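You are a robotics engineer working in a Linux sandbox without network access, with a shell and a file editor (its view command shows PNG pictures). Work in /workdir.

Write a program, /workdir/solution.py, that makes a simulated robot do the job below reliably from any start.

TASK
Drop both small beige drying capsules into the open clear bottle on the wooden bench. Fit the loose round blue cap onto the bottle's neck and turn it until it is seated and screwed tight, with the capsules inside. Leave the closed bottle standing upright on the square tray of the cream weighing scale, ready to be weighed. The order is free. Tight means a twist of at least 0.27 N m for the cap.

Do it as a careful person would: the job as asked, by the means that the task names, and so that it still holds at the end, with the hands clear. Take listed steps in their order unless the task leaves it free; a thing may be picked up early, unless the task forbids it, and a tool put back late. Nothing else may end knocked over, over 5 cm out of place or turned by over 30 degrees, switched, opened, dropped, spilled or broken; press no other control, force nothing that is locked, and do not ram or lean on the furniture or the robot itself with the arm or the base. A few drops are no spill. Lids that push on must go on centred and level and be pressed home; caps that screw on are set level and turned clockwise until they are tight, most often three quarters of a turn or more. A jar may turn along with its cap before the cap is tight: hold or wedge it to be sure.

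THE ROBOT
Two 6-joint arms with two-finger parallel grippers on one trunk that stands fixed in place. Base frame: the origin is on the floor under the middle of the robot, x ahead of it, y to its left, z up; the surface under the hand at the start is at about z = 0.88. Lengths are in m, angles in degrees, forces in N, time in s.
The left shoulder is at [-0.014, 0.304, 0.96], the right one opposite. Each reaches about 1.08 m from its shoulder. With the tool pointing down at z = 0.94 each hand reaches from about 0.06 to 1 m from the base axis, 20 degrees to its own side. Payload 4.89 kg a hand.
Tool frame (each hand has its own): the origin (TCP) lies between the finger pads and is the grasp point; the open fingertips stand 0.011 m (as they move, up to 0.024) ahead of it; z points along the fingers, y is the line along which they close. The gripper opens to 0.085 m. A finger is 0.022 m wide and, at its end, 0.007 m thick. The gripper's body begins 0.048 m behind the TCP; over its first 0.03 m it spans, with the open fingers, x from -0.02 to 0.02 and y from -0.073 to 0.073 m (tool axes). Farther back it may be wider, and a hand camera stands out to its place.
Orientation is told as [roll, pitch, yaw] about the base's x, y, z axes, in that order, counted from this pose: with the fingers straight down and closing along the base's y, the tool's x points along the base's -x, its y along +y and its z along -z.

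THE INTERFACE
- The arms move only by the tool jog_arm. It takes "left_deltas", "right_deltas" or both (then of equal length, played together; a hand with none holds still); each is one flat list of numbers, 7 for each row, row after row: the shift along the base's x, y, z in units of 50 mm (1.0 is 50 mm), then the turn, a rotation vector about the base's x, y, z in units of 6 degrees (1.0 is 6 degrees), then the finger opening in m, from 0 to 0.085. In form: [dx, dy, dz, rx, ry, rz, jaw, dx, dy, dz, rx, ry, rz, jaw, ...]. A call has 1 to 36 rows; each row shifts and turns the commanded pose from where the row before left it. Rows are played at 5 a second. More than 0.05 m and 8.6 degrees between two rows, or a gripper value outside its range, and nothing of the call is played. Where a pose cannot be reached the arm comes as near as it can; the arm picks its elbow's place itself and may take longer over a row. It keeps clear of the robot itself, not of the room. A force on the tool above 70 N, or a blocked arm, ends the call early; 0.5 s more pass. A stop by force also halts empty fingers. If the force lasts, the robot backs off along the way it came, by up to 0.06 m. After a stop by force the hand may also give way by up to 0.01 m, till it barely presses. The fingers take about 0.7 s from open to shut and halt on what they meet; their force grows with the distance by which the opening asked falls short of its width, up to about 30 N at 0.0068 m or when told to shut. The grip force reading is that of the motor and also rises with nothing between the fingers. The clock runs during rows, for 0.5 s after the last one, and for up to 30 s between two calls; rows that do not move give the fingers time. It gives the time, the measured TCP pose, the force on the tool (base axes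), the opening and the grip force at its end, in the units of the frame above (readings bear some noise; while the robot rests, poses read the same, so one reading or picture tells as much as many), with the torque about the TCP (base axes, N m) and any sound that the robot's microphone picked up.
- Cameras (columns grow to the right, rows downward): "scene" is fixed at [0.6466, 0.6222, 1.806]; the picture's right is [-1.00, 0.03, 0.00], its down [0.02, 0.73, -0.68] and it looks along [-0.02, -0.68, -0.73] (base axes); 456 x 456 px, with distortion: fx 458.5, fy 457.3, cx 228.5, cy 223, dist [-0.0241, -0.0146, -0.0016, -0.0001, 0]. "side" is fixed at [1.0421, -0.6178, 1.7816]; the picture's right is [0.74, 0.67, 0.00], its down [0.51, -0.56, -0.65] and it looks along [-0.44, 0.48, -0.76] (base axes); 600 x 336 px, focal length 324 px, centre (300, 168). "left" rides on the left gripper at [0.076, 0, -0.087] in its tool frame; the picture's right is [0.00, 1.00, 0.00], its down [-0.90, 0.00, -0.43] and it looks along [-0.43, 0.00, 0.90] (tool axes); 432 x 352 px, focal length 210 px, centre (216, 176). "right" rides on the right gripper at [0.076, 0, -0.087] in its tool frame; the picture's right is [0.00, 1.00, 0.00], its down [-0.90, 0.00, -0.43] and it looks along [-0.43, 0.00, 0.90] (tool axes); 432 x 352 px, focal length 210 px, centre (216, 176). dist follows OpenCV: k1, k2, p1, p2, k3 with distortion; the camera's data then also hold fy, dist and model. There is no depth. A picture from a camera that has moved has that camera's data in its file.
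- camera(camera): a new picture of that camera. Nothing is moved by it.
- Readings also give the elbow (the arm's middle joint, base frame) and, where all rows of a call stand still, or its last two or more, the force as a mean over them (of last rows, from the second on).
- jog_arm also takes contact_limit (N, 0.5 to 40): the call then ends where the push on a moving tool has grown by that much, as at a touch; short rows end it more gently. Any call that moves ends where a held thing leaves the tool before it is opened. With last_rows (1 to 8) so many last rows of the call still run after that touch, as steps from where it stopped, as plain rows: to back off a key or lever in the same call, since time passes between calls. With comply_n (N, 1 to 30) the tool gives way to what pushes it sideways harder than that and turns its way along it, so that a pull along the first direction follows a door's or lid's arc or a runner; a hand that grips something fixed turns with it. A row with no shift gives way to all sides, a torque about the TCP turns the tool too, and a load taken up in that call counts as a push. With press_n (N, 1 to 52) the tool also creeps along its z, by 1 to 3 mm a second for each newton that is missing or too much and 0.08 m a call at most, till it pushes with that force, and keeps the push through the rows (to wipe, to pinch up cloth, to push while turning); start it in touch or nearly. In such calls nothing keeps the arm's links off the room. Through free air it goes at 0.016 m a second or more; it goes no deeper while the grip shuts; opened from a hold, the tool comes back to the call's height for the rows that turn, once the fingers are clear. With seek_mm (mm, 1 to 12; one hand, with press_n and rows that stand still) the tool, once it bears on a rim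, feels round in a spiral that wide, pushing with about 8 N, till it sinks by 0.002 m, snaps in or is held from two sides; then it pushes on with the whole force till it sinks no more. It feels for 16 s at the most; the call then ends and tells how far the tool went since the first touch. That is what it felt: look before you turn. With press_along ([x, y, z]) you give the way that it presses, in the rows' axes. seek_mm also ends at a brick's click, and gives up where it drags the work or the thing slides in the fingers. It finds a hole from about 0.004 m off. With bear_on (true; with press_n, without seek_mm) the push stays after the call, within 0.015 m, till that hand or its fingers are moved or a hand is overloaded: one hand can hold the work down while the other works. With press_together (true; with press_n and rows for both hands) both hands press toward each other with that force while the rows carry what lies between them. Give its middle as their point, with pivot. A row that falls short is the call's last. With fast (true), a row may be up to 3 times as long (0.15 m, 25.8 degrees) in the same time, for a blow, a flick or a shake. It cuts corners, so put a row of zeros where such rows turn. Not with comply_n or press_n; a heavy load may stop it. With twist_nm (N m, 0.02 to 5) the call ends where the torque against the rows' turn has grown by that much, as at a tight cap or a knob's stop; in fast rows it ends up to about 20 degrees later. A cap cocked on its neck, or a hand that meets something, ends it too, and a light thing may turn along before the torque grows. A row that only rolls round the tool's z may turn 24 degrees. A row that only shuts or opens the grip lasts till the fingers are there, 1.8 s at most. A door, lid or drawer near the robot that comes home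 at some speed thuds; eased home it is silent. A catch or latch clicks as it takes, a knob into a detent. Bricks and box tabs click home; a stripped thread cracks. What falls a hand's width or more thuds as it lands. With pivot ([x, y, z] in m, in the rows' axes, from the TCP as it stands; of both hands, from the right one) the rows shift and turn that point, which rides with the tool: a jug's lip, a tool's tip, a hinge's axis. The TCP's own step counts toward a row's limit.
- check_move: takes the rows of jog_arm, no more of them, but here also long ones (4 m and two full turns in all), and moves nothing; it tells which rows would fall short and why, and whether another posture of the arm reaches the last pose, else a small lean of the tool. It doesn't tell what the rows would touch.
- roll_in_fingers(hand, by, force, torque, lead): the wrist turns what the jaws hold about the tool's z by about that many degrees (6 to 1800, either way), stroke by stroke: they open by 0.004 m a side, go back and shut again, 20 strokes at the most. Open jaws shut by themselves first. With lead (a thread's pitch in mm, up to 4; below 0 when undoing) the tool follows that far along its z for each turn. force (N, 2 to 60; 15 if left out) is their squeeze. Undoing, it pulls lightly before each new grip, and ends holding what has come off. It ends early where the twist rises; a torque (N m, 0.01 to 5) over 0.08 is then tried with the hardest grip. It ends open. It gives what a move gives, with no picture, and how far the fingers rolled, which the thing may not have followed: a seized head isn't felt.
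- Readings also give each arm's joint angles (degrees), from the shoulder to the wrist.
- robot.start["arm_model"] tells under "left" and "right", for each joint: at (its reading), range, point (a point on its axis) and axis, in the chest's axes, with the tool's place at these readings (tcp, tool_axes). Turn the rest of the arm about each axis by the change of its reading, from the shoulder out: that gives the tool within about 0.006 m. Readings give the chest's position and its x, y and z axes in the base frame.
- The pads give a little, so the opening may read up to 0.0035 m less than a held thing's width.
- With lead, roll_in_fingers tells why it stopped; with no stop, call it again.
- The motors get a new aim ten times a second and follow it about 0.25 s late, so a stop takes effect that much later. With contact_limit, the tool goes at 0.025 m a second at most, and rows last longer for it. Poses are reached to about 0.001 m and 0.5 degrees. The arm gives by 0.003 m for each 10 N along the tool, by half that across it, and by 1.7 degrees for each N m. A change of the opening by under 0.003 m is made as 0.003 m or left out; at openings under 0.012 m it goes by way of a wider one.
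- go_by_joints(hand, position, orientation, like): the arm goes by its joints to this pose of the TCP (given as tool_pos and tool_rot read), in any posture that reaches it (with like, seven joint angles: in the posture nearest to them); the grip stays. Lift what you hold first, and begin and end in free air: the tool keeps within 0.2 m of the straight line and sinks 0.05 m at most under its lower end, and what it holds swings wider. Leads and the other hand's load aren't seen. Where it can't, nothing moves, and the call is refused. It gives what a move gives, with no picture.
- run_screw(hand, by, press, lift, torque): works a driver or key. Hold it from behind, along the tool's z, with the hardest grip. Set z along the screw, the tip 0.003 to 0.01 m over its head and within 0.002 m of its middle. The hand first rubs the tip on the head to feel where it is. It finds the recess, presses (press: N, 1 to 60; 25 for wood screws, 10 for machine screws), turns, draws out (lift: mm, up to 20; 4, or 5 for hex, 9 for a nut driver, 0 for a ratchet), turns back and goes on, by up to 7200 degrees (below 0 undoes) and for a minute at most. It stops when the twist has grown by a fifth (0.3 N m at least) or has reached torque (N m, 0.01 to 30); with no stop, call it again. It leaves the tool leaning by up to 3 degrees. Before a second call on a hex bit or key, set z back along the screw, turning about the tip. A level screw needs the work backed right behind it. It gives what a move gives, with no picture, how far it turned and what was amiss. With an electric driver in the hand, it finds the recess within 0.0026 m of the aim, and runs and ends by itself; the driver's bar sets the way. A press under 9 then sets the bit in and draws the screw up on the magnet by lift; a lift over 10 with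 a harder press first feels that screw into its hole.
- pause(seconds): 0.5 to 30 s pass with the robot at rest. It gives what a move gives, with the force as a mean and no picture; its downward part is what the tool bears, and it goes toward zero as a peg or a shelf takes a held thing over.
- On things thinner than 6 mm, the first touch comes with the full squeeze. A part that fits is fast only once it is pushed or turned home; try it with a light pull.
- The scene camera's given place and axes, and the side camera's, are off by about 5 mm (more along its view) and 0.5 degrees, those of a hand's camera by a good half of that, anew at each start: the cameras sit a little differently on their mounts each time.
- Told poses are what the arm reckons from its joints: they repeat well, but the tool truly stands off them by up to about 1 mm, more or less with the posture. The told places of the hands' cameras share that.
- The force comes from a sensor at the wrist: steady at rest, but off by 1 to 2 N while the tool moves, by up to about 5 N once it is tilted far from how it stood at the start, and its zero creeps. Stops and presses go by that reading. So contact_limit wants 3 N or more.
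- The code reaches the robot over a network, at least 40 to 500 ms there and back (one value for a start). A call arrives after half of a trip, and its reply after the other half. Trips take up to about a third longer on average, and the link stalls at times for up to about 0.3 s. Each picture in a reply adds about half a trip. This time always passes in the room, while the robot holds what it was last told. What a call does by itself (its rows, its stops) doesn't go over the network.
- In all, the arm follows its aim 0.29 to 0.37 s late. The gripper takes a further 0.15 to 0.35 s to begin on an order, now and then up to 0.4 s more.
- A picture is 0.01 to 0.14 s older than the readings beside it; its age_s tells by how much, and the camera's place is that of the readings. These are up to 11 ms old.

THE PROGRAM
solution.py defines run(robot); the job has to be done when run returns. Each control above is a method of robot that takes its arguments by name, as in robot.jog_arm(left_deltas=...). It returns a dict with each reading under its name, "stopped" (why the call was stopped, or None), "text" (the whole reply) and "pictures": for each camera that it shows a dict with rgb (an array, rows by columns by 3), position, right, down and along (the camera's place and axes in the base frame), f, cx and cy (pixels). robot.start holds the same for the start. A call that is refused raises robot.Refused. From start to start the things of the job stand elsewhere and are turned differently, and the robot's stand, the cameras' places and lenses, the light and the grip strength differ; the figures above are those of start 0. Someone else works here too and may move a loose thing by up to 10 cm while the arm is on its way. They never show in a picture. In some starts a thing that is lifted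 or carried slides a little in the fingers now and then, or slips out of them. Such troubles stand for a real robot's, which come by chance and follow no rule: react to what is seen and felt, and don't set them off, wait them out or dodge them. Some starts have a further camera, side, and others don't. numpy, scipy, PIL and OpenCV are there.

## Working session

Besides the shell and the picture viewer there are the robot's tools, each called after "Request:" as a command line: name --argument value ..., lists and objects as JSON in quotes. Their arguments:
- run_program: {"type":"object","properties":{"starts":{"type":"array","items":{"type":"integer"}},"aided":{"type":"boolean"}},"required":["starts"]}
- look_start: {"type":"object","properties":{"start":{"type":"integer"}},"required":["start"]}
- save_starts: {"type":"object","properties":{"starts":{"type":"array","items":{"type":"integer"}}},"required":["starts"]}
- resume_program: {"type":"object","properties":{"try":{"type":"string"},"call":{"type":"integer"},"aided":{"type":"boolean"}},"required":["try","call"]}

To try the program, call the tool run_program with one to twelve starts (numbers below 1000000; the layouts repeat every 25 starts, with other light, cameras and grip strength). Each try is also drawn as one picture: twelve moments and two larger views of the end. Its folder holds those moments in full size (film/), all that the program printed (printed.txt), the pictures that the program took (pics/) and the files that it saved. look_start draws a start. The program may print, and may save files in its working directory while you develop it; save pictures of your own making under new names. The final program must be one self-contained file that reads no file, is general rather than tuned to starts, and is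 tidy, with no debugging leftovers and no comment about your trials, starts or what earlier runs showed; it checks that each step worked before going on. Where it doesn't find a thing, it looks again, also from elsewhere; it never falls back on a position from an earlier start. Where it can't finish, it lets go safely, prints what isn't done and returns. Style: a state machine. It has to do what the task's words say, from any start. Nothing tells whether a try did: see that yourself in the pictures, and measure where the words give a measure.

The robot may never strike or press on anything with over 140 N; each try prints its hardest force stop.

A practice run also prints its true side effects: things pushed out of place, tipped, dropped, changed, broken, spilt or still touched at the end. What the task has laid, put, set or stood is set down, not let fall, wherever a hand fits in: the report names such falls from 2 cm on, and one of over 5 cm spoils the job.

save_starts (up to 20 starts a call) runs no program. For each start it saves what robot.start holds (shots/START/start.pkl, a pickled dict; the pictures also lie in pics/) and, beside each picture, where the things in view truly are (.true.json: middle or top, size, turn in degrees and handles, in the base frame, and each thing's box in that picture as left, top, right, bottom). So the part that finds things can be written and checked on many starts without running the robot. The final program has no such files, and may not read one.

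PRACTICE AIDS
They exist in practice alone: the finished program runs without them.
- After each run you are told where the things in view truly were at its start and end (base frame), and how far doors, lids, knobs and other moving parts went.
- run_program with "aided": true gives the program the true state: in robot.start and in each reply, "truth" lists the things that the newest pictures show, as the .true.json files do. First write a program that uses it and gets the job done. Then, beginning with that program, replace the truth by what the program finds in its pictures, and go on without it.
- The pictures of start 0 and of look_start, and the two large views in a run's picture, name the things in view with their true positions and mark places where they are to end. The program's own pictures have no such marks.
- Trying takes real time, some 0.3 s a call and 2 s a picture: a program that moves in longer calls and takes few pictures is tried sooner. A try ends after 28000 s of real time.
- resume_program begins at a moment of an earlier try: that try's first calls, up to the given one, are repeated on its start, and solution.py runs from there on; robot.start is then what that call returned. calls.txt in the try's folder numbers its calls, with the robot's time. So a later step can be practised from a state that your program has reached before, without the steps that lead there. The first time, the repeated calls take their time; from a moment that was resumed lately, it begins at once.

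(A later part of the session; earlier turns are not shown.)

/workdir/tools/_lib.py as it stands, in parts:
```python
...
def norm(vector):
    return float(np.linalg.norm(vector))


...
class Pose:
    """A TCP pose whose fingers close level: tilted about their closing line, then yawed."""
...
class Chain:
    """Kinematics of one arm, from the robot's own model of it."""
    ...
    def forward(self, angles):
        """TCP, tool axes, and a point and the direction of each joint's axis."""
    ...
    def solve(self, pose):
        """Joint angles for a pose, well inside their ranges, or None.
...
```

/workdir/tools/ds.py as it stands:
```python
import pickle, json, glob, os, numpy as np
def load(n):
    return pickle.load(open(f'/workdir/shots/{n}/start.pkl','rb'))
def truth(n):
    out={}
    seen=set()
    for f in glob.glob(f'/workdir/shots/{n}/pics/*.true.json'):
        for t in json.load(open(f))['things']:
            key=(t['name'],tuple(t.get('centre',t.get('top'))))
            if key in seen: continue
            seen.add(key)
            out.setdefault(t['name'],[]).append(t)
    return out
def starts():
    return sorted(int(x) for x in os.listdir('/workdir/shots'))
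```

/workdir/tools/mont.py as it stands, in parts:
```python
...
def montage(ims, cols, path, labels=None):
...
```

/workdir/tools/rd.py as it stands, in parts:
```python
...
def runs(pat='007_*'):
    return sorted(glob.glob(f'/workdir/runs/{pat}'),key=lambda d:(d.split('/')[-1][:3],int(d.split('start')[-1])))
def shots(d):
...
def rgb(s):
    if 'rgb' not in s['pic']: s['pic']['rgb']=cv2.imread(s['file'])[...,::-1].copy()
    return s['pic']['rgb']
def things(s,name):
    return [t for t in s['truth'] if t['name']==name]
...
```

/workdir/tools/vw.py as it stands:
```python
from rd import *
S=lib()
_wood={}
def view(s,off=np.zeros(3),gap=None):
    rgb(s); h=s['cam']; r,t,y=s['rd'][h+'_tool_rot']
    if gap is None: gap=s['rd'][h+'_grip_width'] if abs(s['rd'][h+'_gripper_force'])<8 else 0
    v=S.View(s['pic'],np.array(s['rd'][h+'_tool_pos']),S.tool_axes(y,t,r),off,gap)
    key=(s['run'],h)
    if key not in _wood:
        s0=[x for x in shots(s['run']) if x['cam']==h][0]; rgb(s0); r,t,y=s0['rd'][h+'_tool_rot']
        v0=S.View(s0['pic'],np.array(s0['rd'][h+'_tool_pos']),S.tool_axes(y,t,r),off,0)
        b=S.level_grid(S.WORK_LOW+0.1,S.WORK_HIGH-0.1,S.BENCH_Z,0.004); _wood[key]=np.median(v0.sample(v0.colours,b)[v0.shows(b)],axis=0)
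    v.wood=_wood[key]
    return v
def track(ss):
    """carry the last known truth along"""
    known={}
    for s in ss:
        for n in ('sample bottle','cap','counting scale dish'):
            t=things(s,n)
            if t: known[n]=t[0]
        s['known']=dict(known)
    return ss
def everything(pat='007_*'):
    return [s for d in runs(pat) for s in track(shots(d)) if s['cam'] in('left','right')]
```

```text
truly, parts that move: thickness gauge switch turns from 0 (shut) to 90 (open) degrees: 0 at the start, 0 to 0 on the way, 0 at the end; thickness gauge lever turns from 0 (shut) to 70 (open) degrees: -0 at the start, -0 to -0 on the way, -0 at the end; thickness gauge plunger slides from 0 (shut) to 58 (open) mm: -0 at the start, -0 to -0 on the way, -0 at the end; hand tapper crank turns from 0 (shut) to 2345 (open) degrees: 0 at the start, 0 to 0 on the way, 0 at the end; dowel collar steel dowel slides from 0 (shut) to 13 (open) mm: 0 at the start, 0 to 0 on the way, 0 at the end; counting scale piece dial turns from 0 (shut) to 180 (open) degrees: 0 at the start, 0 to 0 on the way, 0 at the end; counting scale zero button slides from 0 (shut) to 4 (open) mm: -0 at the start, -0 to -0 on the way, -0 at the end; counting scale switch turns from 0 (shut) to 90 (open) degrees: -0 at the start, -0 to -0 on the way, -0 at the end
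The cap went round by 412 degrees and took 0.49 N m.
Done: the closed bottle stands on the tray with both capsules in it.
surv find_tray pick_caps drop_caps pick_caps drop_caps hold_bott pick_cap seat_cap scre_cap carr_bott cpu 4

start 15: the program ran to its end; ended at 283 s after 134 calls; force stops 0; side effects: none; picture: runs/009_start15/film.png
truly, at the start (base frame, m): desiccant capsule middle [0.442, -0.338, 0.895], turned 34.0 degrees; sample bottle middle [0.61, 0.037, 0.948], turned 143.0 degrees; desiccant capsule middle [0.477, -0.019, 0.895], turned 47.0 degrees; counting scale dish top [0.92, -0.22, 0.975], turned -90.0 degrees; cap middle [0.434, 0.14, 0.893], turned -90.0 degrees; sanding block middle [0.524, 0.26, 0.895], turned -10.0 degrees
truly, at the end (base frame, m): desiccant capsule middle [0.899, -0.225, 0.988], turned 38.0 degrees; sample bottle middle [0.909, -0.221, 1.042], turned 119.0 degrees; desiccant capsule middle [0.918, -0.218, 0.996], turned -14.0 degrees; counting scale dish top [0.92, -0.22, 0.974], turned -90.0 degrees; cap middle [0.909, -0.221, 1.103], turned -50.0 degrees; counting scale zero button middle [0.755, -0.245, 0.93], slid to -0.0 (shut 0.0, open 0.004); counting scale piece dial middle [0.748, -0.308, 0.922], turned to 0.0 degrees (shut 0.0, open 180.0); counting scale pan middle [0.92, -0.22, 0.978], slid to 0.0011 (shut -0.003, open 0.014); counting scale switch middle [0.82, -0.362, 0.922], turned to -0.0 degrees (shut 0.0, open 90.0); hex bolt middle [0.653, -0.224, 0.887], turned -83.0 degrees; large nut middle [0.632, -0.146, 0.888], turned -97.0 degrees; large nut middle [0.679, -0.1, 0.888], turned -86.0 degrees; hex bolt middle [0.619, -0.356, 0.887], turned -96.0 degrees;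 large nut middle [0.633, -0.1, 0.888], turned -96.0 degrees; hex bolt middle [0.568, -0.357, 0.887], turned -91.0 degrees; hex bolt middle [0.53, -0.224, 0.887], turned -89.0 degrees
truly, parts that move: thickness gauge switch turns from 0 (shut) to 90 (open) degrees: 0 at the start, 0 to 0 on the way, 0 at the end; hand tapper crank turns from 0 (shut) to 2345 (open) degrees: 0 at the start, 0 to 0 on the way, 0 at the end; thickness gauge lever turns from 0 (shut) to 70 (open) degrees: -0 at the start, -0 to -0 on the way, -0 at the end; thickness gauge plunger slides from 0 (shut) to 58 (open) mm: -0 at the start, -0 to -0 on the way, -0 at the end; hand tapper spindle slides from 0 (shut) to 11 (open) mm: 0 at the start, 0 to 0 on the way, 0 at the end; hand tapper carriage slides from 0 (shut) to 100 (open) mm: 0 at the start, 0 to 0 on the way, 0 at the end; hand tapper oiler button slides from 0 (shut) to 4 (open) mm: -0 at the start, -0 to -0 on the way, -0 at the end; counting scale zero button slides from 0 (shut) to 4 (open) mm: -0 at the start, -0 to -0 on the way, -0 at the end
The cap went round by 411 degrees and took 0.47 N m.
Done: the closed bottle stands on the tray with both capsules in it.
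surv find_tray pick_caps drop_caps pick_caps drop_caps hold_bott pick_cap seat_cap scre_cap carr_bott cpu 4

start 17: the program ran to its end; ended at 294 s after 133 calls; force stops 0; side effects: none; picture: runs/009_start17/film.png
truly, at the start (base frame, m): desiccant capsule middle [0.416, -0.259, 0.895], turned -99.0 degrees; sample bottle middle [0.615, 0.037, 0.948], turned -138.0 degrees; desiccant capsule middle [0.376, -0.205, 0.895], turned 51.0 degrees; counting scale dish top [0.97, -0.17, 0.975], turned -90.0 degrees; sanding block middle [0.62, 0.223, 0.895], turned -10.0 degrees; cap middle [0.53, 0.103, 0.893], turned -90.0 degrees; ground spacer middle [0.7, 0.113, 0.886], turned -78.0 degrees; hex bolt middle [0.618, -0.307, 0.887], turned -91.0 degrees; square nut blank middle [0.6, 0.43, 0.885], turned -90.0 degrees; hex bolt middle [0.58, -0.174, 0.887], turned -89.0 degrees; hex bolt middle [0.669, -0.306, 0.887], turned -96.0 degrees; battery pack middle [0.68, -0.43, 0.909], turned -90.0 degrees; large nut middle [0.592, -0.096, 0.888], turned -96.0 degrees; thickness gauge switch middle [0.923, 0.13, 1.058], turned to 0.0 degrees (shut 0.0, open 90.0); large nut middle [0.683, -0.05, 0.888], turned -96.0 degrees; square nut blank middle [0.66, 0.48, 0.885], turned -90.0 degrees
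truly, at the end (base frame, m): desiccant capsule middle [0.958, -0.176, 0.988], turned -56.0 degrees; sample bottle middle [0.965, -0.17, 1.042], turned -157.0 degrees; desiccant capsule middle [0.955, -0.156, 0.988], turned -56.0 degrees; counting scale dish top [0.97, -0.17, 0.974], turned -90.0 degrees; cap middle [0.965, -0.17, 1.103], turned -42.0 degrees; counting scale zero button middle [0.805, -0.195, 0.93], slid to -0.0 (shut 0.0, open 0.004); counting scale piece dial middle [0.798, -0.258, 0.922], turned to 0.0 degrees (shut 0.0, open 180.0); counting scale pan middle [0.97, -0.17, 0.978], slid to 0.0011 (shut -0.003, open 0.014); counting scale switch middle [0.87, -0.312, 0.922], turned to -0.0 degrees (shut 0.0, open 90.0); hex bolt middle [0.703, -0.174, 0.887], turned -83.0 degrees; large nut middle [0.682, -0.096, 0.888], turned -97.0 degrees; hex bolt middle [0.669, -0.306, 0.887], turned -96.0 degrees; large nut middle [0.729, -0.05, 0.888], turned -86.0 degrees; large nut middle [0.683, -0.05, 0.888], turned -96.0 degrees; hex bolt middle [0.618, -0.307, 0.887], turned -91.0 degrees; hex bolt middle [0.58, -0.174, 0.887], turned -89.0 degrees
truly, parts that move: thickness gauge switch turns from 0 (shut) to 90 (open) degrees: 0 at the start, 0 to 0 on the way, 0 at the end; thickness gauge lever turns from 0 (shut) to 70 (open) degrees: -0 at the start, -0 to -0 on the way, -0 at the end; thickness gauge plunger slides from 0 (shut) to 58 (open) mm: -0 at the start, -0 to -0 on the way, -0 at the end; hand tapper crank turns from 0 (shut) to 2345 (open) degrees: 0 at the start, 0 to 0 on the way, 0 at the end; hand tapper spindle slides from 0 (shut) to 11 (open) mm: 0 at the start, 0 to 0 on the way, 0 at the end; counting scale zero button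 slides from 0 (shut) to 4 (open) mm: -0 at the start, -0 to -0 on the way, -0 at the end; counting scale piece dial turns from 0 (shut) to 180 (open) degrees: 0 at the start, 0 to 0 on the way, 0 at the end; counting scale switch turns from 0 (shut) to 90 (open) degrees: -0 at the start, -0 to -0 on the way, -0 at the end
The cap went round by 411 degrees and took 0.51 N m.
Done: the closed bottle stands on the tray with both capsules in it.
surv find_tray pick_caps drop_caps pick_caps drop_caps hold_bott pick_cap hold_bott seat_cap scre_cap carr_bott cpu 4

start 20: the program ran to its end; ended at 292 s after 133 calls; force stops 0; side effects: none; picture: runs/009_start20/film.png
truly, at the start (base frame, m): desiccant capsule middle [0.332, -0.32, 0.895], turned 173.0 degrees; sample bottle middle [0.556, 0.048, 0.948], turned 33.0 degrees; desiccant capsule middle [0.341, 0.072, 0.895], turned -32.0 degrees; counting scale dish top [0.97, -0.17, 0.975], turned -90.0 degrees; cap middle [0.424, 0.19, 0.893], turned -90.0 degrees; sanding block middle [0.514, 0.31, 0.895], turned -10.0 degrees; ground spacer middle [0.594, 0.2, 0.886], turned -78.0 degrees
truly, at the end (base frame, m): desiccant capsule middle [0.964, -0.169, 0.994], turned -124.0 degrees; sample bottle middle [0.961, -0.171, 1.042], turned 12.0 degrees; desiccant capsule middle [0.963, -0.174, 1.018], turned -63.0 degrees; counting scale dish top [0.97, -0.17, 0.974], turned -90.0 degrees; cap middle [0.961, -0.171, 1.103], turned -52.0 degrees; counting scale piece dial middle [0.798, -0.258, 0.922], turned to 0.0 degrees (shut 0.0, open 180.0); counting scale pan middle [0.97, -0.17, 0.978], slid to 0.0011 (shut -0.003, open 0.014); counting scale switch middle [0.87, -0.312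, 0.922], turned to -0.0 degrees (shut 0.0, open 90.0); hex bolt middle [0.703, -0.174, 0.887], turned -83.0 degrees; large nut middle [0.682, -0.096, 0.888], turned -97.0 degrees; hex bolt middle [0.669, -0.306, 0.887], turned -96.0 degrees; large nut middle [0.729, -0.05, 0.888], turned -86.0 degrees; large nut middle [0.683, -0.05, 0.888], turned -96.0 degrees; hex bolt middle [0.618, -0.307, 0.887], turned -91.0 degrees; hex bolt middle [0.58, -0.174, 0.887], turned -89.0 degrees; large nut middle [0.592, -0.096, 0.888], turned -96.0 degrees
truly, parts that move: thickness gauge switch turns from 0 (shut) to 90 (open) degrees: 0 at the start, 0 to 0 on the way, 0 at the end; thickness gauge lever turns from 0 (shut) to 70 (open) degrees: -0 at the start, -0 to -0 on the way, -0 at the end; thickness gauge plunger slides from 0 (shut) to 58 (open) mm: -0 at the start, -0 to -0 on the way, -0 at the end; hand tapper crank turns from 0 (shut) to 2345 (open) degrees: 0 at the start, 0 to 0 on the way, 0 at the end; hand tapper spindle slides from 0 (shut) to 11 (open) mm: 0 at the start, 0 to 0 on the way, 0 at the end; counting scale zero button slides from 0 (shut) to 4 (open) mm: -0 at the start, -0 to -0 on the way, -0 at the end; counting scale piece dial turns from 0 (shut) to 180 (open) degrees: 0 at the start, 0 to 0 on the way, 0 at the end; counting scale switch turns from 0 (shut) to 90 (open) degrees: -0 at the start, -0 to -0 on the way, -0 at the end
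The cap went round by 411 degrees and took 0.46 N m.
Done: the closed bottle stands on the tray with both capsules in it.
surv find_tray pick_caps drop_caps pick_caps drop_caps hold_bott pick_cap seat_cap scre_cap carr_bott cpu 4

start 24: the program ran to its end; ended at 288 s after 136 calls; force stops 0; side effects: none; picture: runs/009_start24/film.png
truly, at the start (base frame, m): desiccant capsule middle [0.417, -0.289, 0.895], turned 8.0 degrees; sample bottle middle [0.414, -0.012, 0.948], turned 119.0 degrees; desiccant capsule middle [0.266, -0.029, 0.895], turned 95.0 degrees; counting scale dish top [0.92, -0.17, 0.975], turned -90.0 degrees; cap middle [0.48, 0.08, 0.893], turned -90.0 degrees; sanding block middle [0.57, 0.2, 0.895], turned -10.0 degrees; ground spacer middle [0.65, 0.09, 0.886], turned -78.0 degrees; large nut middle [0.542, -0.096, 0.888], turned -96.0 degrees; large nut middle [0.633, -0.05, 0.888], turned -96.0 degrees; large nut middle [0.632, -0.096, 0.888], turned -97.0 degrees; large nut middle [0.679, -0.05, 0.888], turned -86.0 degrees; hex bolt middle [0.53, -0.174, 0.887], turned -89.0 degrees; thickness gauge switch middle [0.873, 0.13, 1.058], turned to 0.0 degrees (shut 0.0, open 90.0); hex bolt middle [0.568, -0.307, 0.887], turned -91.0 degrees
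truly, at the end (base frame, m): desiccant capsule middle [0.92, -0.16, 0.988], turned -107.0 degrees; sample bottle middle [0.915, -0.171, 1.042], turned 93.0 degrees; desiccant capsule middle [0.909, -0.177, 0.994], turned 64.0 degrees; counting scale dish top [0.92, -0.17, 0.974], turned -90.0 degrees; cap middle [0.915, -0.171, 1.103], turned -23.0 degrees; counting scale zero button middle [0.755, -0.195, 0.93], slid to -0.0 (shut 0.0, open 0.004); counting scale piece dial middle [0.748, -0.258, 0.922], turned to 0.0 degrees (shut 0.0, open 180.0); counting scale pan middle [0.92, -0.17, 0.978], slid to 0.0011 (shut -0.003, open 0.014); counting scale switch middle [0.82, -0.312, 0.922], turned to -0.0 degrees (shut 0.0, open 90.0); hex bolt middle [0.653, -0.174, 0.887], turned -83.0 degrees; large nut middle [0.632, -0.096, 0.888], turned -97.0 degrees; hex bolt middle [0.619, -0.306, 0.887], turned -96.0 degrees; large nut middle [0.679, -0.05, 0.888], turned -86.0 degrees; large nut middle [0.633, -0.05, 0.888], turned -96.0 degrees; hex bolt middle [0.568, -0.307, 0.887], turned -91.0 degrees; hex bolt middle [0.53, -0.174, 0.887], turned -89.0 degrees
truly, parts that move: thickness gauge switch turns from 0 (shut) to 90 (open) degrees: 0 at the start, 0 to 0 on the way, 0 at the end; thickness gauge lever turns from 0 (shut) to 70 (open) degrees: -0 at the start, -0 to -0 on the way, -0 at the end; hand tapper crank turns from 0 (shut) to 2345 (open) degrees: 0 at the start, 0 to 0 on the way, 0 at the end; thickness gauge plunger slides from 0 (shut) to 58 (open) mm: -0 at the start, -0 to -0 on the way, -0 at the end; hand tapper spindle slides from 0 (shut) to 11 (open) mm: 0 at the start, 0 to 0 on the way, 0 at the end; bush housing bronze bush slides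 from 0 (shut) to 17 (open) mm: 0 at the start, 0 to 0 on the way, 0 at the end; counting scale zero button slides from 0 (shut) to 4 (open) mm: -0 at the start, -0 to -0 on the way, -0 at the end; counting scale piece dial turns from 0 (shut) to 180 (open) degrees: 0 at the start, 0 to 0 on the way, 0 at the end
The cap went round by 411 degrees and took 0.49 N m.
Done: the closed bottle stands on the tray with both capsules in it.
surv find_tray pick_caps drop_caps pick_caps drop_caps hold_bott pick_cap seat_cap scre_cap carr_bott cpu 4

start 29: the program ran to its end; ended at 274 s after 126 calls; force stops 0; side effects: none; picture: runs/009_start29/film.png
truly, at the start (base frame, m): desiccant capsule middle [0.478, 0.121, 0.895], turned -115.0 degrees; sample bottle middle [0.734, 0.082, 0.948], turned 32.0 degrees; desiccant capsule middle [0.396, -0.126, 0.895], turned -171.0 degrees; counting scale dish top [0.92, -0.17, 0.975], turned -90.0 degrees; hex bolt middle [0.53, -0.174, 0.887], turned -89.0 degrees; large nut middle [0.542, -0.097, 0.888], turned -96.0 degrees; hex bolt middle [0.568, -0.307, 0.887], turned -91.0 degrees; hex bolt middle [0.619, -0.307, 0.887], turned -96.0 degrees; large nut middle [0.632, -0.096, 0.888], turned -97.0 degrees; hex bolt middle [0.653, -0.174, 0.887], turned -83.0 degrees; cap middle [0.546, 0.19, 0.893], turned -90.0 degrees
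truly, at the end (base frame, m): desiccant capsule middle [0.921, -0.194, 0.994], turned -170.0 degrees; sample bottle middle [0.917, -0.174, 1.042], turned 16.0 degrees; desiccant capsule middle [0.905, -0.174, 0.988], turned 115.0 degrees; counting scale dish top [0.92, -0.17, 0.974], turned -90.0 degrees; cap middle [0.917, -0.174, 1.103], turned -53.0 degrees; counting scale zero button middle [0.755, -0.195, 0.93], slid to -0.0 (shut 0.0, open 0.004); counting scale piece dial middle [0.748, -0.258, 0.922], turned to 0.0 degrees (shut 0.0, open 180.0); counting scale pan middle [0.92, -0.17, 0.978], slid to 0.0011 (shut -0.003, open 0.014); counting scale switch middle [0.82, -0.312, 0.922], turned to -0.0 degrees (shut 0.0, open 90.0); hex bolt middle [0.653, -0.174, 0.887], turned -83.0 degrees; large nut middle [0.632, -0.096, 0.888], turned -97.0 degrees; hex bolt middle [0.619, -0.307, 0.887], turned -96.0 degrees; large nut middle [0.679, -0.051, 0.888], turned -86.0 degrees; large nut middle [0.633, -0.05, 0.888], turned -96.0 degrees; hex bolt middle [0.568, -0.307, 0.887], turned -91.0 degrees; hex bolt middle [0.53, -0.174, 0.887], turned -89.0 degrees
truly, parts that move: thickness gauge switch turns from 0 (shut) to 90 (open) degrees: 0 at the start, 0 to 0 on the way, 0 at the end; thickness gauge lever turns from 0 (shut) to 70 (open) degrees: -0 at the start, -0 to -0 on the way, -0 at the end; hand tapper crank turns from 0 (shut) to 2345 (open) degrees: 0 at the start, 0 to 0 on the way, 0 at the end; thickness gauge plunger slides from 0 (shut) to 58 (open) mm: -0 at the start, -0 to -0 on the way, -0 at the end; hand tapper spindle slides from 0 (shut) to 11 (open) mm: 0 at the start, 0 to 0 on the way, 0 at the end; dowel collar steel dowel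 slides from 0 (shut) to 13 (open) mm: 0 at the start, 0 to 0 on the way, 0 at the end; bush housing bronze bush slides from 0 (shut) to 17 (open) mm: 0 at the start, 0 to 0 on the way, 0 at the end; counting scale zero button slides from 0 (shut) to 4 (open) mm: -0 at the start, -0 to -0 on the way, -0 at the end
The cap went round by 410 degrees and took 0.46 N m.
Done: the closed bottle stands on the tray with both capsules in it.
surv find_tray pick_caps drop_caps pick_caps drop_caps hold_bott pick_cap seat_cap scre_cap carr_bott cpu 4
```

```bash
cd /workdir && python3 tools/tl.py 009_start8 carry,hold,recover | cut -c1-260; echo; python3 tools/tl.py 009_start12 carry,recover | cut -c1-260; echo; python3 tools/tl.py 009_start9 pick_cap,seat,recover | grep -v capsule | head -30 | cut -c1-260
```

```text
68 hold_bottle/park l  [ 359.7  499.4 1201. ] [-0.2  0.1  0.3] w33.6 F [ 0.6 -0.8  0.9] Tz0.00  
69 hold_bottle r  [ 560.1 -450.4 1160.5] [-0.1 -0.1  0.1] w85.1 F [ 0.2 -0.4  0.4] Tz-0.01  
70 hold_bottle r  [ 560.  -450.1 1160.1] [ -0.4  77.9 179.6] w85.1 F [-0.1 -2.1 -2.8] Tz0.27  
71 hold_bottle/sight_bottle l  [ 390.8   30.7 1079.8] [  0.3   0.1 -49.7] w33.6 F [ 0.6 -0.3  0.2] Tz0.00  
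72 hold_bottle/sight_bottle CAM l desicca[349.  56. 928.] sample [366.  60. 948.] desicca[366.  59. 900.] cap[337. 190. 893.]
73 hold_bottle l  [ 346.6   83.9 1220.4] [ -0.2   0.  -49.7] w33.6 F [ 0.9 -0.9  0.2] Tz0.00  
74 hold_bottle r  [ 317.3   11.6 1110.2] [   1.4   77.8 -133.6] w85.1 F [ 2.4 -1.3 -3.1] Tz0.38  
75 hold_bottle/check_mouth CAM l desicca[349.  56. 928.] sample [366.  60. 948.] desicca[366.  59. 900.] cap[337. 190. 893.]
76 hold_bottle r  [318.3  12.3 992.4] [  -0.6   78.3 -135.6] w85.1 F [ 2.2 -1.1 -2.9] Tz0.37  
77 hold_bottle/close_in r {'contact_limit': 5} [317.4  10.4 952.1] [  -0.6   78.3 -135.6] w85.1 F [ 2.1 -1.3 -3.3] Tz0.37  
78 hold_bottle/check_mouth CAM l desicca[349.  56. 928.] sample [366.  60. 948.] desicca[366.  59. 900.] cap[337. 190. 893.]
79 hold_bottle/close_in r {'contact_limit': 5} [365.4  60.5 938.3] [  -0.6   78.3 -135.6] w85.1 F [ 2.2 -1.3 -3.3] Tz0.38  
80 hold_bottle r  [365.6  60.6 938.6] [  -0.6   78.3 -135.6] w68.9 F [ 2.  -1.3 -3.3] Tz0.37  
111 carry_bottle/park l  [ 360.4  499.6 1199.7] [-0.5  0.   0.4] w58.0 F [ 0.7 -0.7  0.2] Tz-0.01  
112 carry_bottle r  [365.1  60.2 953.5] [   0.2   78.2 -135. ] w68.9 F [ 2.1 -1.8 -5.8] Tz0.41 [-57.4   0.   12. ] 
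113 carry_bottle/follow_bottle CAM r desicca[349.  56. 943.] sample [365.  61. 963.] desicca[365.  59. 915.] cap[ 365.   61. 1023.]
114 carry_bottle r  [ 365.3   61.5 1104.7] [   0.2   78.1 -135. ] w58.5 F [ 1.6 -1.9 -2.8] Tz0.36 [-58.   -0.   12.1] stopped in row 10 (right hand): the held thing left the tool; the commanded pose is now th
115 recover r {'seconds': 2} [ 365.5   61.6 1104.9] [   0.2   78.2 -135. ] w0.0 F [ 1.8 -1.6 -2.9] Tz0.34  
116 recover l  [ 360.3  499.5 1199.8] [-0.4  0.   0.4] w58.0 F [ 1.1 -1.3  0.6] Tz-0.02  
117 recover r  [ 365.5   61.6 1105. ] [   0.2   78.2 -135. ] w85.1 F [ 1.7 -1.9 -3.1] Tz0.36  
135 recover r {'seconds': 2} [ 659.7 -209.9 1240.5] [ -0.2 -15.    0. ] w85.1 F [-0.4 -0.7  0.5] Tz0.00  
136 recover l  [ 359.6  499.9 1200.5] [-0.3 -0.1  0.2] w85.1 F [ 0.9 -1.   0.3] Tz-0.01  
137 recover r  [ 659.7 -209.9 1240.5] [ -0.2 -15.    0. ] w85.1 F [-0.3 -0.7  0.7] Tz0.00  
166 recover r {'seconds': 2} [ 660.2 -130.1 1169.9] [-0.2 -0.1 25. ] w85.1 F [-0.2 -0.5  0.9] Tz0.01  
167 recover l  [ 360.3  499.8 1200.8] [ 0.3 -0.2 -0.1] w85.1 F [ 0.6 -0.3  0.6] Tz0.00  
168 recover r  [ 660.2 -130.1 1169.9] [-0.2 -0.1 25. ] w85.1 F [-0.3 -0.4  0.7] Tz0.00  
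185 recover r {'seconds': 2} [ 659.4 -209.5 1239.5] [  0.  -15.1 -25.4] w85.1 F [-0.5 -1.   0.5] Tz0.01  
186 recover l  [ 359.5  499.7 1199.9] [-0.4  0.   0.1] w85.1 F [ 0.5 -0.2  1.4] Tz-0.01  
187 recover r  [ 659.3 -209.5 1239.5] [  0.  -15.1 -25.4] w85.1 F [-0.7 -1.   0.5] Tz0.02  
216 recover r {'seconds': 2} [ 659.8 -130.2 1170.1] [ 0.1 -0.1  0. ] w85.1 F [-0.3 -0.3  0.9] Tz-0.02  
217 recover l  [ 360.4  499.8 1201.2] [ 0.2  0.3 -0.4] w85.1 F [ 0.8 -0.3  0.7] Tz0.01  
218 recover r  [ 659.8 -130.2 1170.1] [ 0.1 -0.1  0. ] w85.1 F [-0.3 -0.1  1. ] Tz-0.02  
235 recover r {'seconds': 2} [ 659.3 -210.1 1240.4] [  0.1 -14.7  25. ] w85.1 F [ 0.3 -0.6  0.6] Tz0.01  
236 recover l  [ 360.1  499.8 1199.6] [-0.2  0.   0.3] w85.1 F [ 1.  -0.4  0.9] Tz-0.01  
237 recover r  [ 659.3 -210.1 1240.4] [  0.1 -14.7  25. ] w85.1 F [-0.1 -0.5  0.7] Tz0.00  
266 recover r {'seconds': 2} [ 659.3 -130.7 1169.8] [  0.2   0.1 -24.6] w85.1 F [-0.4 -0.5  1.2] Tz-0.01  
267 recover l  [ 359.8  500.  1200.5] [ 0.  -0.1  0. ] w85.1 F [ 0.7 -0.2  0.4] Tz0.01  
268 recover r  [ 659.3 -130.7 1169.8] [  0.2   0.1 -24.6] w85.1 F [-0.5 -0.6  0.9] Tz-0.02  

112 carry_bottle/park l  [ 360.   500.6 1200.1] [0.  0.  0.2] w58.9 F [ 0.4 -0.1  0. ] Tz0.01  
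113 carry_bottle r  [660.1  53.6 953.6] [   1.4   77.9 -147.2] w69.6 F [-3.9 -6.  -5.2] Tz0.49 [-57.3  -0.   11. ] 
114 carry_bottle/follow_bottle CAM r desicca[663.  54. 915.] sample [659.  53. 963.] desicca[642.  53. 909.] cap[ 659.   53. 1024.]
115 carry_bottle r  [ 659.8   54.9 1109.8] [  -1.7   78.2 -149.3] w69.6 F [-3.4 -6.  -5.3] Tz0.53 [-60.6  -0.   11.7] 
116 carry_bottle/follow_bottle CAM r desicca[ 663.   56. 1071.] sample [ 659.   54. 1119.] desicca[ 642.   55. 1066.] cap[ 659.   54. 1180.]
117 carry_bottle r  [ 683.7  -92.  1110. ] [   1.2   78.  -159.2] w58.3 F [-3.8 -5.9 -1.2] Tz0.67 [-60.7  -0.   11.8] stopped in row 10 (right hand): the held thing left the tool; the commanded pose is now th
118 recover r {'seconds': 2} [ 683.7  -92.  1109.8] [   1.4   77.9 -159.2] w0.0 F [-3.9 -5.6 -1.8] Tz0.61  
119 recover l  [ 360.3  500.5 1200.1] [0.  0.  0.2] w58.9 F [ 0.7 -0.4  0.4] Tz0.00  
120 recover r  [ 683.7  -92.  1109.8] [   1.3   77.9 -159.2] w85.3 F [-3.9 -5.7 -2. ] Tz0.62  
139 recover r {'seconds': 2} [ 660.4 -210.1 1240.1] [ -0.4 -15.2  -0.1] w85.3 F [-0.6 -1.  -0.4] Tz0.03  
140 recover l  [ 359.7  499.9 1200.7] [-0.3 -0.4 -0.3] w85.3 F [ 0.1 -1.1 -0.1] Tz0.02  
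141 recover r  [ 660.4 -210.1 1240. ] [ -0.4 -15.2  -0.1] w85.3 F [-1.1 -0.8 -0.3] Tz0.02  
170 recover r {'seconds': 2} [ 659.3 -130.2 1169.9] [-0.2 -0.3 25.1] w85.3 F [-0.9 -0.2 -0.2] Tz-0.01  
171 recover l  [ 360.1  499.6 1200.6] [-0.3  0.3  0.1] w85.3 F [ 0.2 -0.3 -0.4] Tz0.02  
172 recover r  [ 659.3 -130.2 1169.9] [-0.2 -0.3 25.1] w85.3 F [-0.7 -0.3 -0.2] Tz-0.01  
189 recover r {'seconds': 2} [ 660.  -209.5 1240.6] [ -0.2 -15.  -24.9] w85.3 F [-0.5 -0.9 -0.1] Tz0.02  
190 recover l  [ 359.3  499.9 1200.5] [-0.4 -0.2  0. ] w85.3 F [ 0.2 -0.5 -1. ] Tz0.03  
191 recover r  [ 660.  -209.5 1240.6] [ -0.2 -15.  -24.9] w85.3 F [-0.4 -0.9 -0.1] Tz0.01  
220 recover r {'seconds': 2} [ 660.  -130.  1169.3] [-0.1 -0.1 -0.1] w85.3 F [-0.9 -0.1 -0.3] Tz0.00  
221 recover l  [ 359.8  499.9 1200.3] [-0.1  0.   0. ] w85.3 F [ 0.  -0.4 -0.5] Tz0.04  
222 recover r  [ 660.  -130.  1169.2] [-0.1 -0.1 -0.1] w85.3 F [-0.8  0.2 -0.3] Tz0.00  
239 recover r {'seconds': 2} [ 659.7 -209.9 1240.2] [  0.2 -14.9  24.8] w85.3 F [-1.4 -1.5 -1.1] Tz0.03  
240 recover l  [ 359.1  500.  1199.2] [-0.1 -0.3  0.1] w85.3 F [ 0.1 -1.1 -0.4] Tz0.05  
241 recover r  [ 659.8 -209.9 1240.2] [  0.2 -14.9  24.8] w85.3 F [-1.4 -1.6 -0.9] Tz0.03  
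270 recover r {'seconds': 2} [ 660.1 -130.5 1169.9] [  0.    0.  -25.2] w85.3 F [-1.   0.4  0. ] Tz-0.03  
271 recover l  [ 361.   499.3 1199.8] [0.  0.1 0.1] w85.3 F [-0.3 -0.7 -0.6] Tz0.03  
272 recover r  [ 660.1 -130.5 1169.9] [  0.    0.  -25.2] w85.3 F [-0.8  0.3  0. ] Tz-0.03  

81 pick_cap/pick/inspect l  [ 376.3  243.3 1080. ] [ -0.3   0.1 -29.1] w68.9 F [ 0.   0.  -0.3] Tz0.01  
82 pick_cap/pick/inspect/spot CAM l desicca[415.  81. 894.] sample [409.  89. 948.] desicca[391.  93. 900.] cap[372. 240. 893.]
83 pick_cap/pick l  [ 372.6  240.5 1079.5] [  0.   -0.1 -30.1] w68.9 F [ 0.1 -0.1  0.1] Tz-0.01  
84 pick_cap/pick l  [372.5 239.9 952.7] [  0.   -0.1 -30. ] w68.9 F [-0.1  0.  -0.1] Tz0.01  
85 pick_cap/pick/spot CAM l desicca[415.  81. 894.] sample [409.  89. 948.] desicca[391.  93. 900.] cap[372. 240. 893.]
86 pick_cap/pick/close_in l {'contact_limit': 5} [372.4 239.9 906.5] [  0.   -0.1 -30. ] w68.9 F [0.2 0.  0.1] Tz0.01  
87 pick_cap/pick l  [372.4 239.9 906.7] [  0.   -0.1 -30. ] w46.8 F [0.  0.  0.1] Tz0.00  
88 seat_cap/sight_bottle l  [ 372.5  240.5 1079. ] [  0.   0. -30.] w46.8 F [-0.3  0.1 -0.5] Tz-0.01 [ 0.3  0.  13.7] 
89 seat_cap/sight_bottle l  [ 373.9  235.1 1080.1] [  0.1  -0.1 -24.1] w35.6 F [-0.4  0.2 -0.2] Tz0.03 [ 0.3  0.  13.7] stopped in row 4 (left hand): the held thing left the tool; the commanded pose is now the 
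90 recover r {'seconds': 2} [409.3  89.  938.2] [   0.1   78.4 -134.7] w69.7 F [ 6.8  4.5 -0.4] Tz0.28 [-57.    0.   11.8] 
91 recover l  [ 373.9  235.  1080.1] [  0.1  -0.1 -24.1] w45.1 F [-0.1  0.1 -0.1] Tz0.02  
98 pick_cap/pick/inspect l  [ 319.9  245.9 1080.5] [  0.    0.  -33.8] w68.0 F [ 0.   0.1 -0.2] Tz0.02  
99 pick_cap/pick/inspect/spot CAM l desicca[415.  81. 894.] sample [409.  89. 948.] desicca[392.  93. 900.] cap[313. 250. 893.]
100 pick_cap/pick l  [ 313.7  250.1 1079.4] [  0.    0.  -33.7] w68.0 F [ 0.1 -0.3  0.1] Tz0.01  
101 pick_cap/pick l  [313.7 249.5 952.1] [ -0.1   0.  -33.7] w68.0 F [-0.4  0.1  0.3] Tz0.02  
102 pick_cap/pick/spot CAM l desicca[415.  81. 894.] sample [409.  89. 948.] desicca[392.  93. 900.] cap[313. 250. 893.]
103 pick_cap/pick/close_in l {'contact_limit': 5} [313.9 250.5 907. ] [ -0.1   0.  -33.7] w68.0 F [ 0.1  0.3 -0.2] Tz0.01  
104 pick_cap/pick l  [313.8 250.5 907.2] [  0.    0.  -33.7] w45.6 F [-0.1  0.5  0. ] Tz0.01  
116 seat_cap/sight_bottle l  [ 409.4  127.1 1080.1] [ 0.2  0.1 89.9] w45.1 F [-0.3  0.1  0.1] Tz0.02 [ 0.1 -0.  14.2] 
117 seat_cap/sight_bottle CAM l desicca[415.  81. 894.] sample [409.  89. 948.] desicca[391.  93. 900.] cap[ 409.  126. 1067.]
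118 seat_cap l  [ 408.4   89.2 1058.9] [-0.3 -0.1 89.9] w45.1 F [-0.2  0.1 -0.3] Tz0.00 [-0.6 -0.  14.1] 
119 seat_cap l  [ 409.2   88.2 1051. ] [ 0.2  0.2 89.9] w45.1 F [-0.1  0.3 -0.2] Tz0.02 [-0.6 -0.  14.1] 
120 seat_cap l  [ 408.4   89.1 1051. ] [-0.3 -0.1 90.4] w45.1 F [-0.1  0.4  0. ] Tz0.01 [-0.6 -0.  14.1] 
121 seat_cap l  [ 410.1   89.1 1051.1] [ 0.2  0.2 89.9] w45.1 F [ 0.1  0.4 -0.4] Tz-0.02 [-0.6 -0.  14.1] 
122 seat_cap l {'contact_limit': 5} [ 409.9   88.6 1042. ] [ 0.2  0.2 89.9] w45.1 F [-0.1 -0.3  0.5] Tz0.01 [-0.6 -0.  14.1] stopped in row 7 (left hand): the force on the tool changed by as much as was asked; the c
123 seat_cap CAM l desicca[415.  81. 894.] sample [409.  89. 948.] desicca[391.  93. 900.] cap[ 410.   88. 1029.]
124 seat_cap l {'press_n': 8, 'seek_mm': 4} [ 409.4   88.5 1042. ] [ 0.   0.2 89.7] w45.1 F [ 1.7 -1.2  8.7] Tz-0.05 [-0.6 -0.  13.8] 
125 seat_cap CAM l desicca[415.  81. 894.] sample [409.  89. 948.] desicca[391.  93. 900.] cap[ 409.   88. 1029.]
126 recover r {'seconds': 2} [409.2  89.7 939.1] [  -0.5   77.9 -135.5] w69.7 F [ 5.7  5.6 -1.1] Tz0.19 [-57.9   0.   11.8] 
127 recover/withdraw l  [ 408.4   89.4 1076.3] [ 0.   0.2 89.8] w45.1 F [-0.1  0.2 -0.3] Tz0.01 [-0.7  0.1 13.8] 
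```

View /workdir/runs/009_start8/film.png

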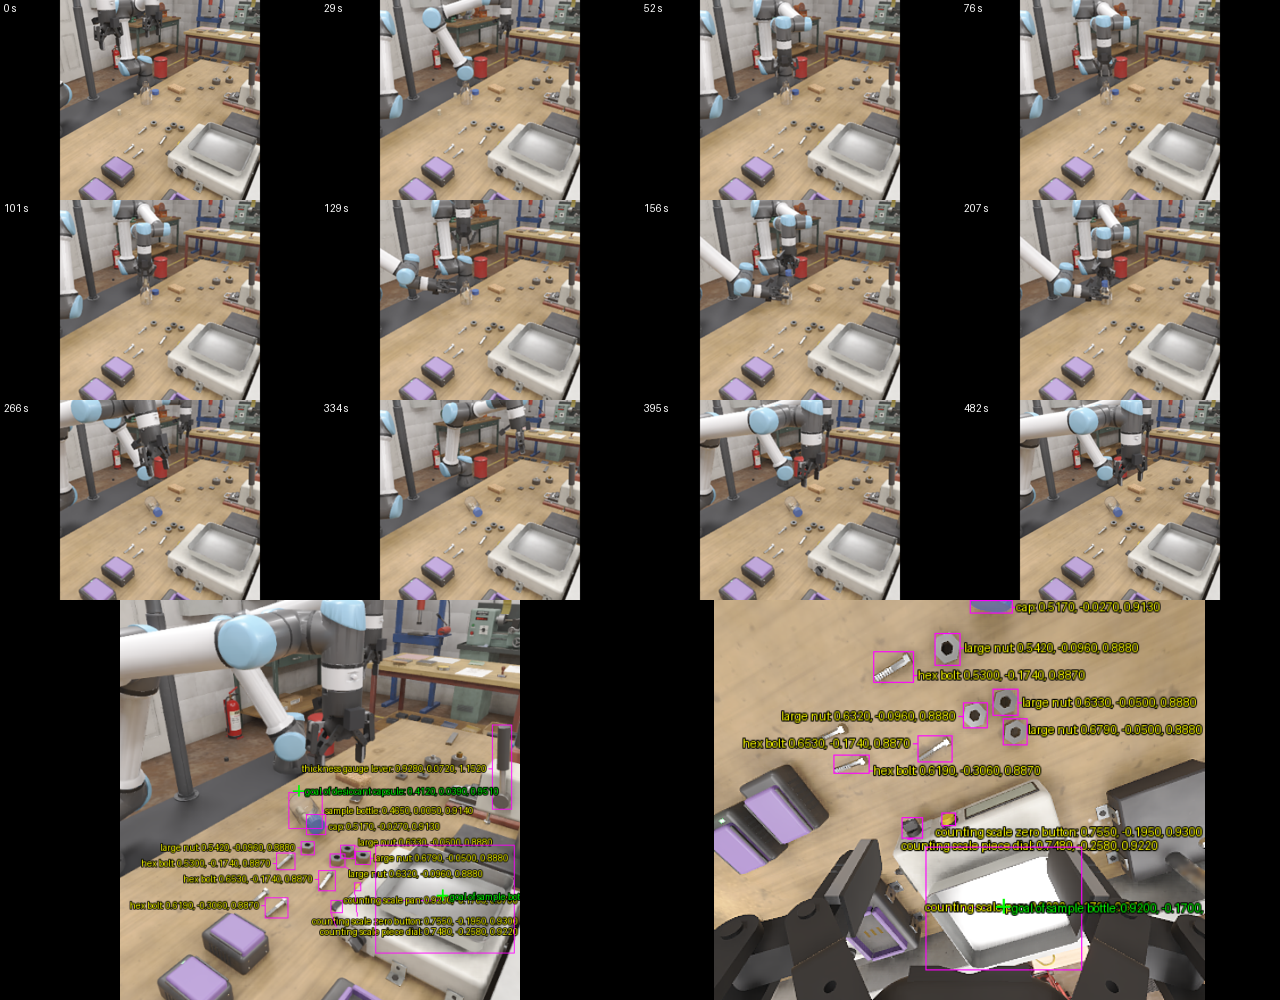

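```bash
cd /workdir && cat > tools/crop.py <<'E'
"""crop.py RUNPAT THING [skip] : crops round a thing's true box"""
import sys; sys.path.insert(0,'/workdir/tools')
from rd import *
def crops(ss,name,half=60,zoom=2):
    ims=[];ls=[]
    for s in ss:
        for t in things(s,name):
            p=s['pic']; A=np.array([p['right'],p['down'],p['along']]); q=A@(np.array(t['centre'])-p['position'])
            if q[2]<=0: continue
            u,v=int(p['cx']+p['f']*q[0]/q[2]),int(p['cy']+p['f']*q[1]/q[2])
            if not(0<u<432 and 0<v<260): continue
            im=cv2.copyMakeBorder(rgb(s),half,half,half,half,cv2.BORDER_CONSTANT)[v:v+2*half,u:u+2*half]
            ims.append(cv2.resize(im,None,fx=zoom,fy=zoom,interpolation=cv2.INTER_CUBIC)); ls.append(s['name'])
    return ims,ls
E
python3 - <<'E'
import sys; sys.path.insert(0,'/workdir/tools')
from crop import *
ss=[s for s in shots('/workdir/runs/009_start9') if s['cam'] in('left','right') and 'pick_cap/' in s['tag']]
a,la=crops(ss,'cap',60,2)
ss=[s for s in shots('/workdir/runs/009_start8') if s['tag']=='survey'][6:30]
b,lb=crops(ss,'sample bottle',60,2)
ss=[s for s in shots('/workdir/runs/009_start12') if s['tag']=='survey'][6:30]
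c,lc=crops(ss,'sample bottle',60,2)
print(len(a),len(b),len(c))
montage(a+b[:10]+c[:6],5,'/workdir/view/a.png',la+lb[:10]+lc[:6])
print(things(ss[0],'sample bottle') or ss[0]['truth'][:1])
E
cat tools/mont.py
```

```text
4 19 15
[{'name': 'sample bottle', 'centre': [0.766, 0.028, 0.914], 'size': [0.07, 0.07, 0.136], 'yaw': -48.0, 'tilt': 91, 'foot_top_z': [0.87, 0.958]}]
import sys; sys.path.insert(0,'/workdir/tools')
from ds import *
import cv2
def montage(ims, cols, path, labels=None):
    h=max(i.shape[0] for i in ims); w=max(i.shape[1] for i in ims)
    rows=(len(ims)+cols-1)//cols
    M=np.zeros((rows*h,cols*w,3),np.uint8)
    for k,i in enumerate(ims):
        i=np.ascontiguousarray(i).copy()
        if i.ndim==2: i=np.dstack([i]*3)
        if labels: cv2.putText(i,str(labels[k]),(3,14),cv2.FONT_HERSHEY_SIMPLEX,0.5,(255,255,0),1)
        M[(k//cols)*h:(k//cols)*h+i.shape[0],(k%cols)*w:(k%cols)*w+i.shape[1]]=i
    cv2.imwrite(path,M[...,::-1])
```

View /workdir/view/a.png

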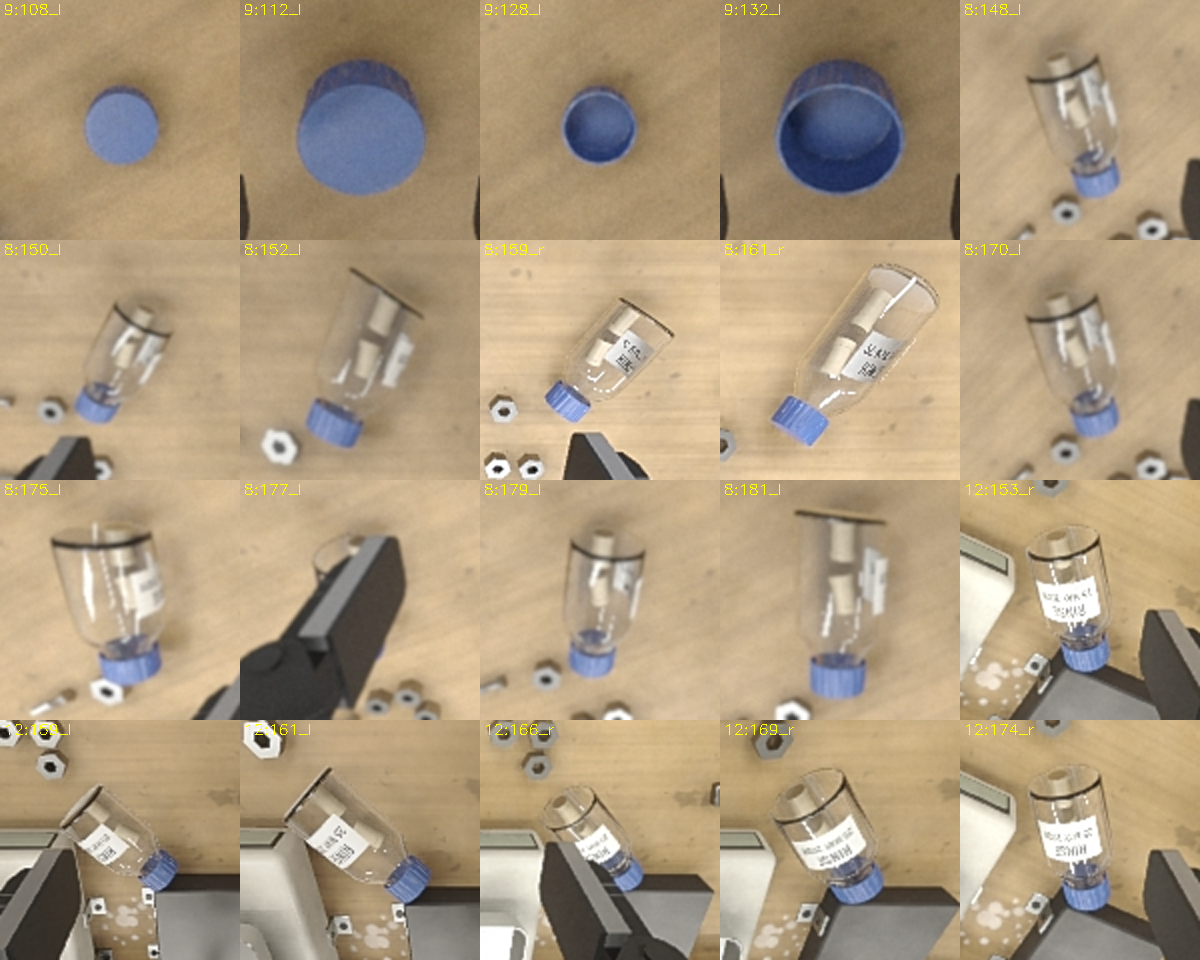

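```bash
cd /workdir && cat > tools/moved.py <<'E'
"""moved.py PAT: things whose true place changed while no hand held anything"""
import sys; sys.path.insert(0,'/workdir/tools')
from rd import *
for d in runs(sys.argv[1]):
    log=pickle.load(open(d+'/rec.pkl','rb')); known={}; held=False
    for i,e in enumerate(log):
        if any(e.get('job',{}).get('load',{}).values()): held=i
        if not e['rep'].get('pictures'): continue
        for t in e['rep'].get('truth',[]):
            n=t['name']; c=np.array(t['centre'])
            if n in('cap','sample bottle'):
                if n in known and np.linalg.norm(known[n][0]-c)>0.006 and abs(known[n][0][2]-c[2])<0.003 and c[2]<0.96: print(d.split('/')[-1],i,e['tag'],n,known[n][0],'->',c)
                known[n]=(c,i)
            if 'capsule' in n and abs(c[2]-0.895)<0.002:
                L=known.setdefault('caps',[])
                b=known.get('sample bottle',(np.zeros(3),))[0]
                if all(np.linalg.norm(c-x)>0.006 for x in L) and np.linalg.norm((c-b)[:2])>0.04:
                    L.append(c)
                    if len(L)>2: print(d.split('/')[-1],i,e['tag'],n,L)
E
python3 tools/moved.py '00[89]_*'
python3 - <<'E'
import sys; sys.path.insert(0,'/workdir/tools')
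from vw import *
import time
np.set_printoptions(precision=3,suppress=True,linewidth=200)
st=pickle.load(open('/workdir/runs/009_start8/rec.pkl','rb'))[0]['rep']
for h in('left','right'):
    C=S.Chain(st,h); print(C.limits.tolist())
    t=time.time(); a=C.solve(S.Pose(np.array([0.5,0.42 if h=='left' else -0.42,0.9]),0,0)); print(time.time()-t,a)
    tcp,tool,pts,ax=C.forward(a); print(np.c_[pts,ax])
E
```

```text
[[-170.0, 170.0], [-95.0, 112.0], [2.0, 164.0], [-66.0, 273.0], [-170.0, 170.0], [-175.0, 175.0]]
0.0015137195587158203 [-17.698   1.525 126.747 128.29   90.03  -17.699]
[[ 0.06   0.42   0.96   0.     0.    -1.   ]
 [ 0.102  0.288  0.96  -0.304  0.953  0.   ]
 [ 0.073  0.417  1.385 -0.304  0.953  0.   ]
 [ 0.366  0.51   1.142  0.304 -0.953 -0.   ]
 [ 0.405  0.389  1.142  0.953  0.304  0.   ]
 [ 0.5    0.42   1.042 -0.    -0.001  1.   ]]
[[-170.0, 170.0], [-95.0, 112.0], [2.0, 164.0], [-66.0, 273.0], [-170.0, 170.0], [-175.0, 175.0]]
0.0006279945373535156 [-17.676   1.524 126.746 128.292  90.031 -17.679]
[[ 0.06  -0.42   0.96   0.     0.     1.   ]
 [ 0.102 -0.289  0.96   0.304  0.953  0.   ]
 [ 0.073 -0.417  1.385  0.304  0.953  0.   ]
 [ 0.366 -0.51   1.142 -0.304 -0.953 -0.   ]
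 [ 0.405 -0.389  1.142 -0.953  0.304 -0.   ]
 [ 0.5   -0.42   1.042  0.    -0.001 -1.   ]]Traceback (most recent call last):
  File "/workdir/tools/moved.py", line 10, in <module>
    n=t['name']; c=np.array(t['centre'])
                            ~^^^^^^^^^^
KeyError: 'centre'
```

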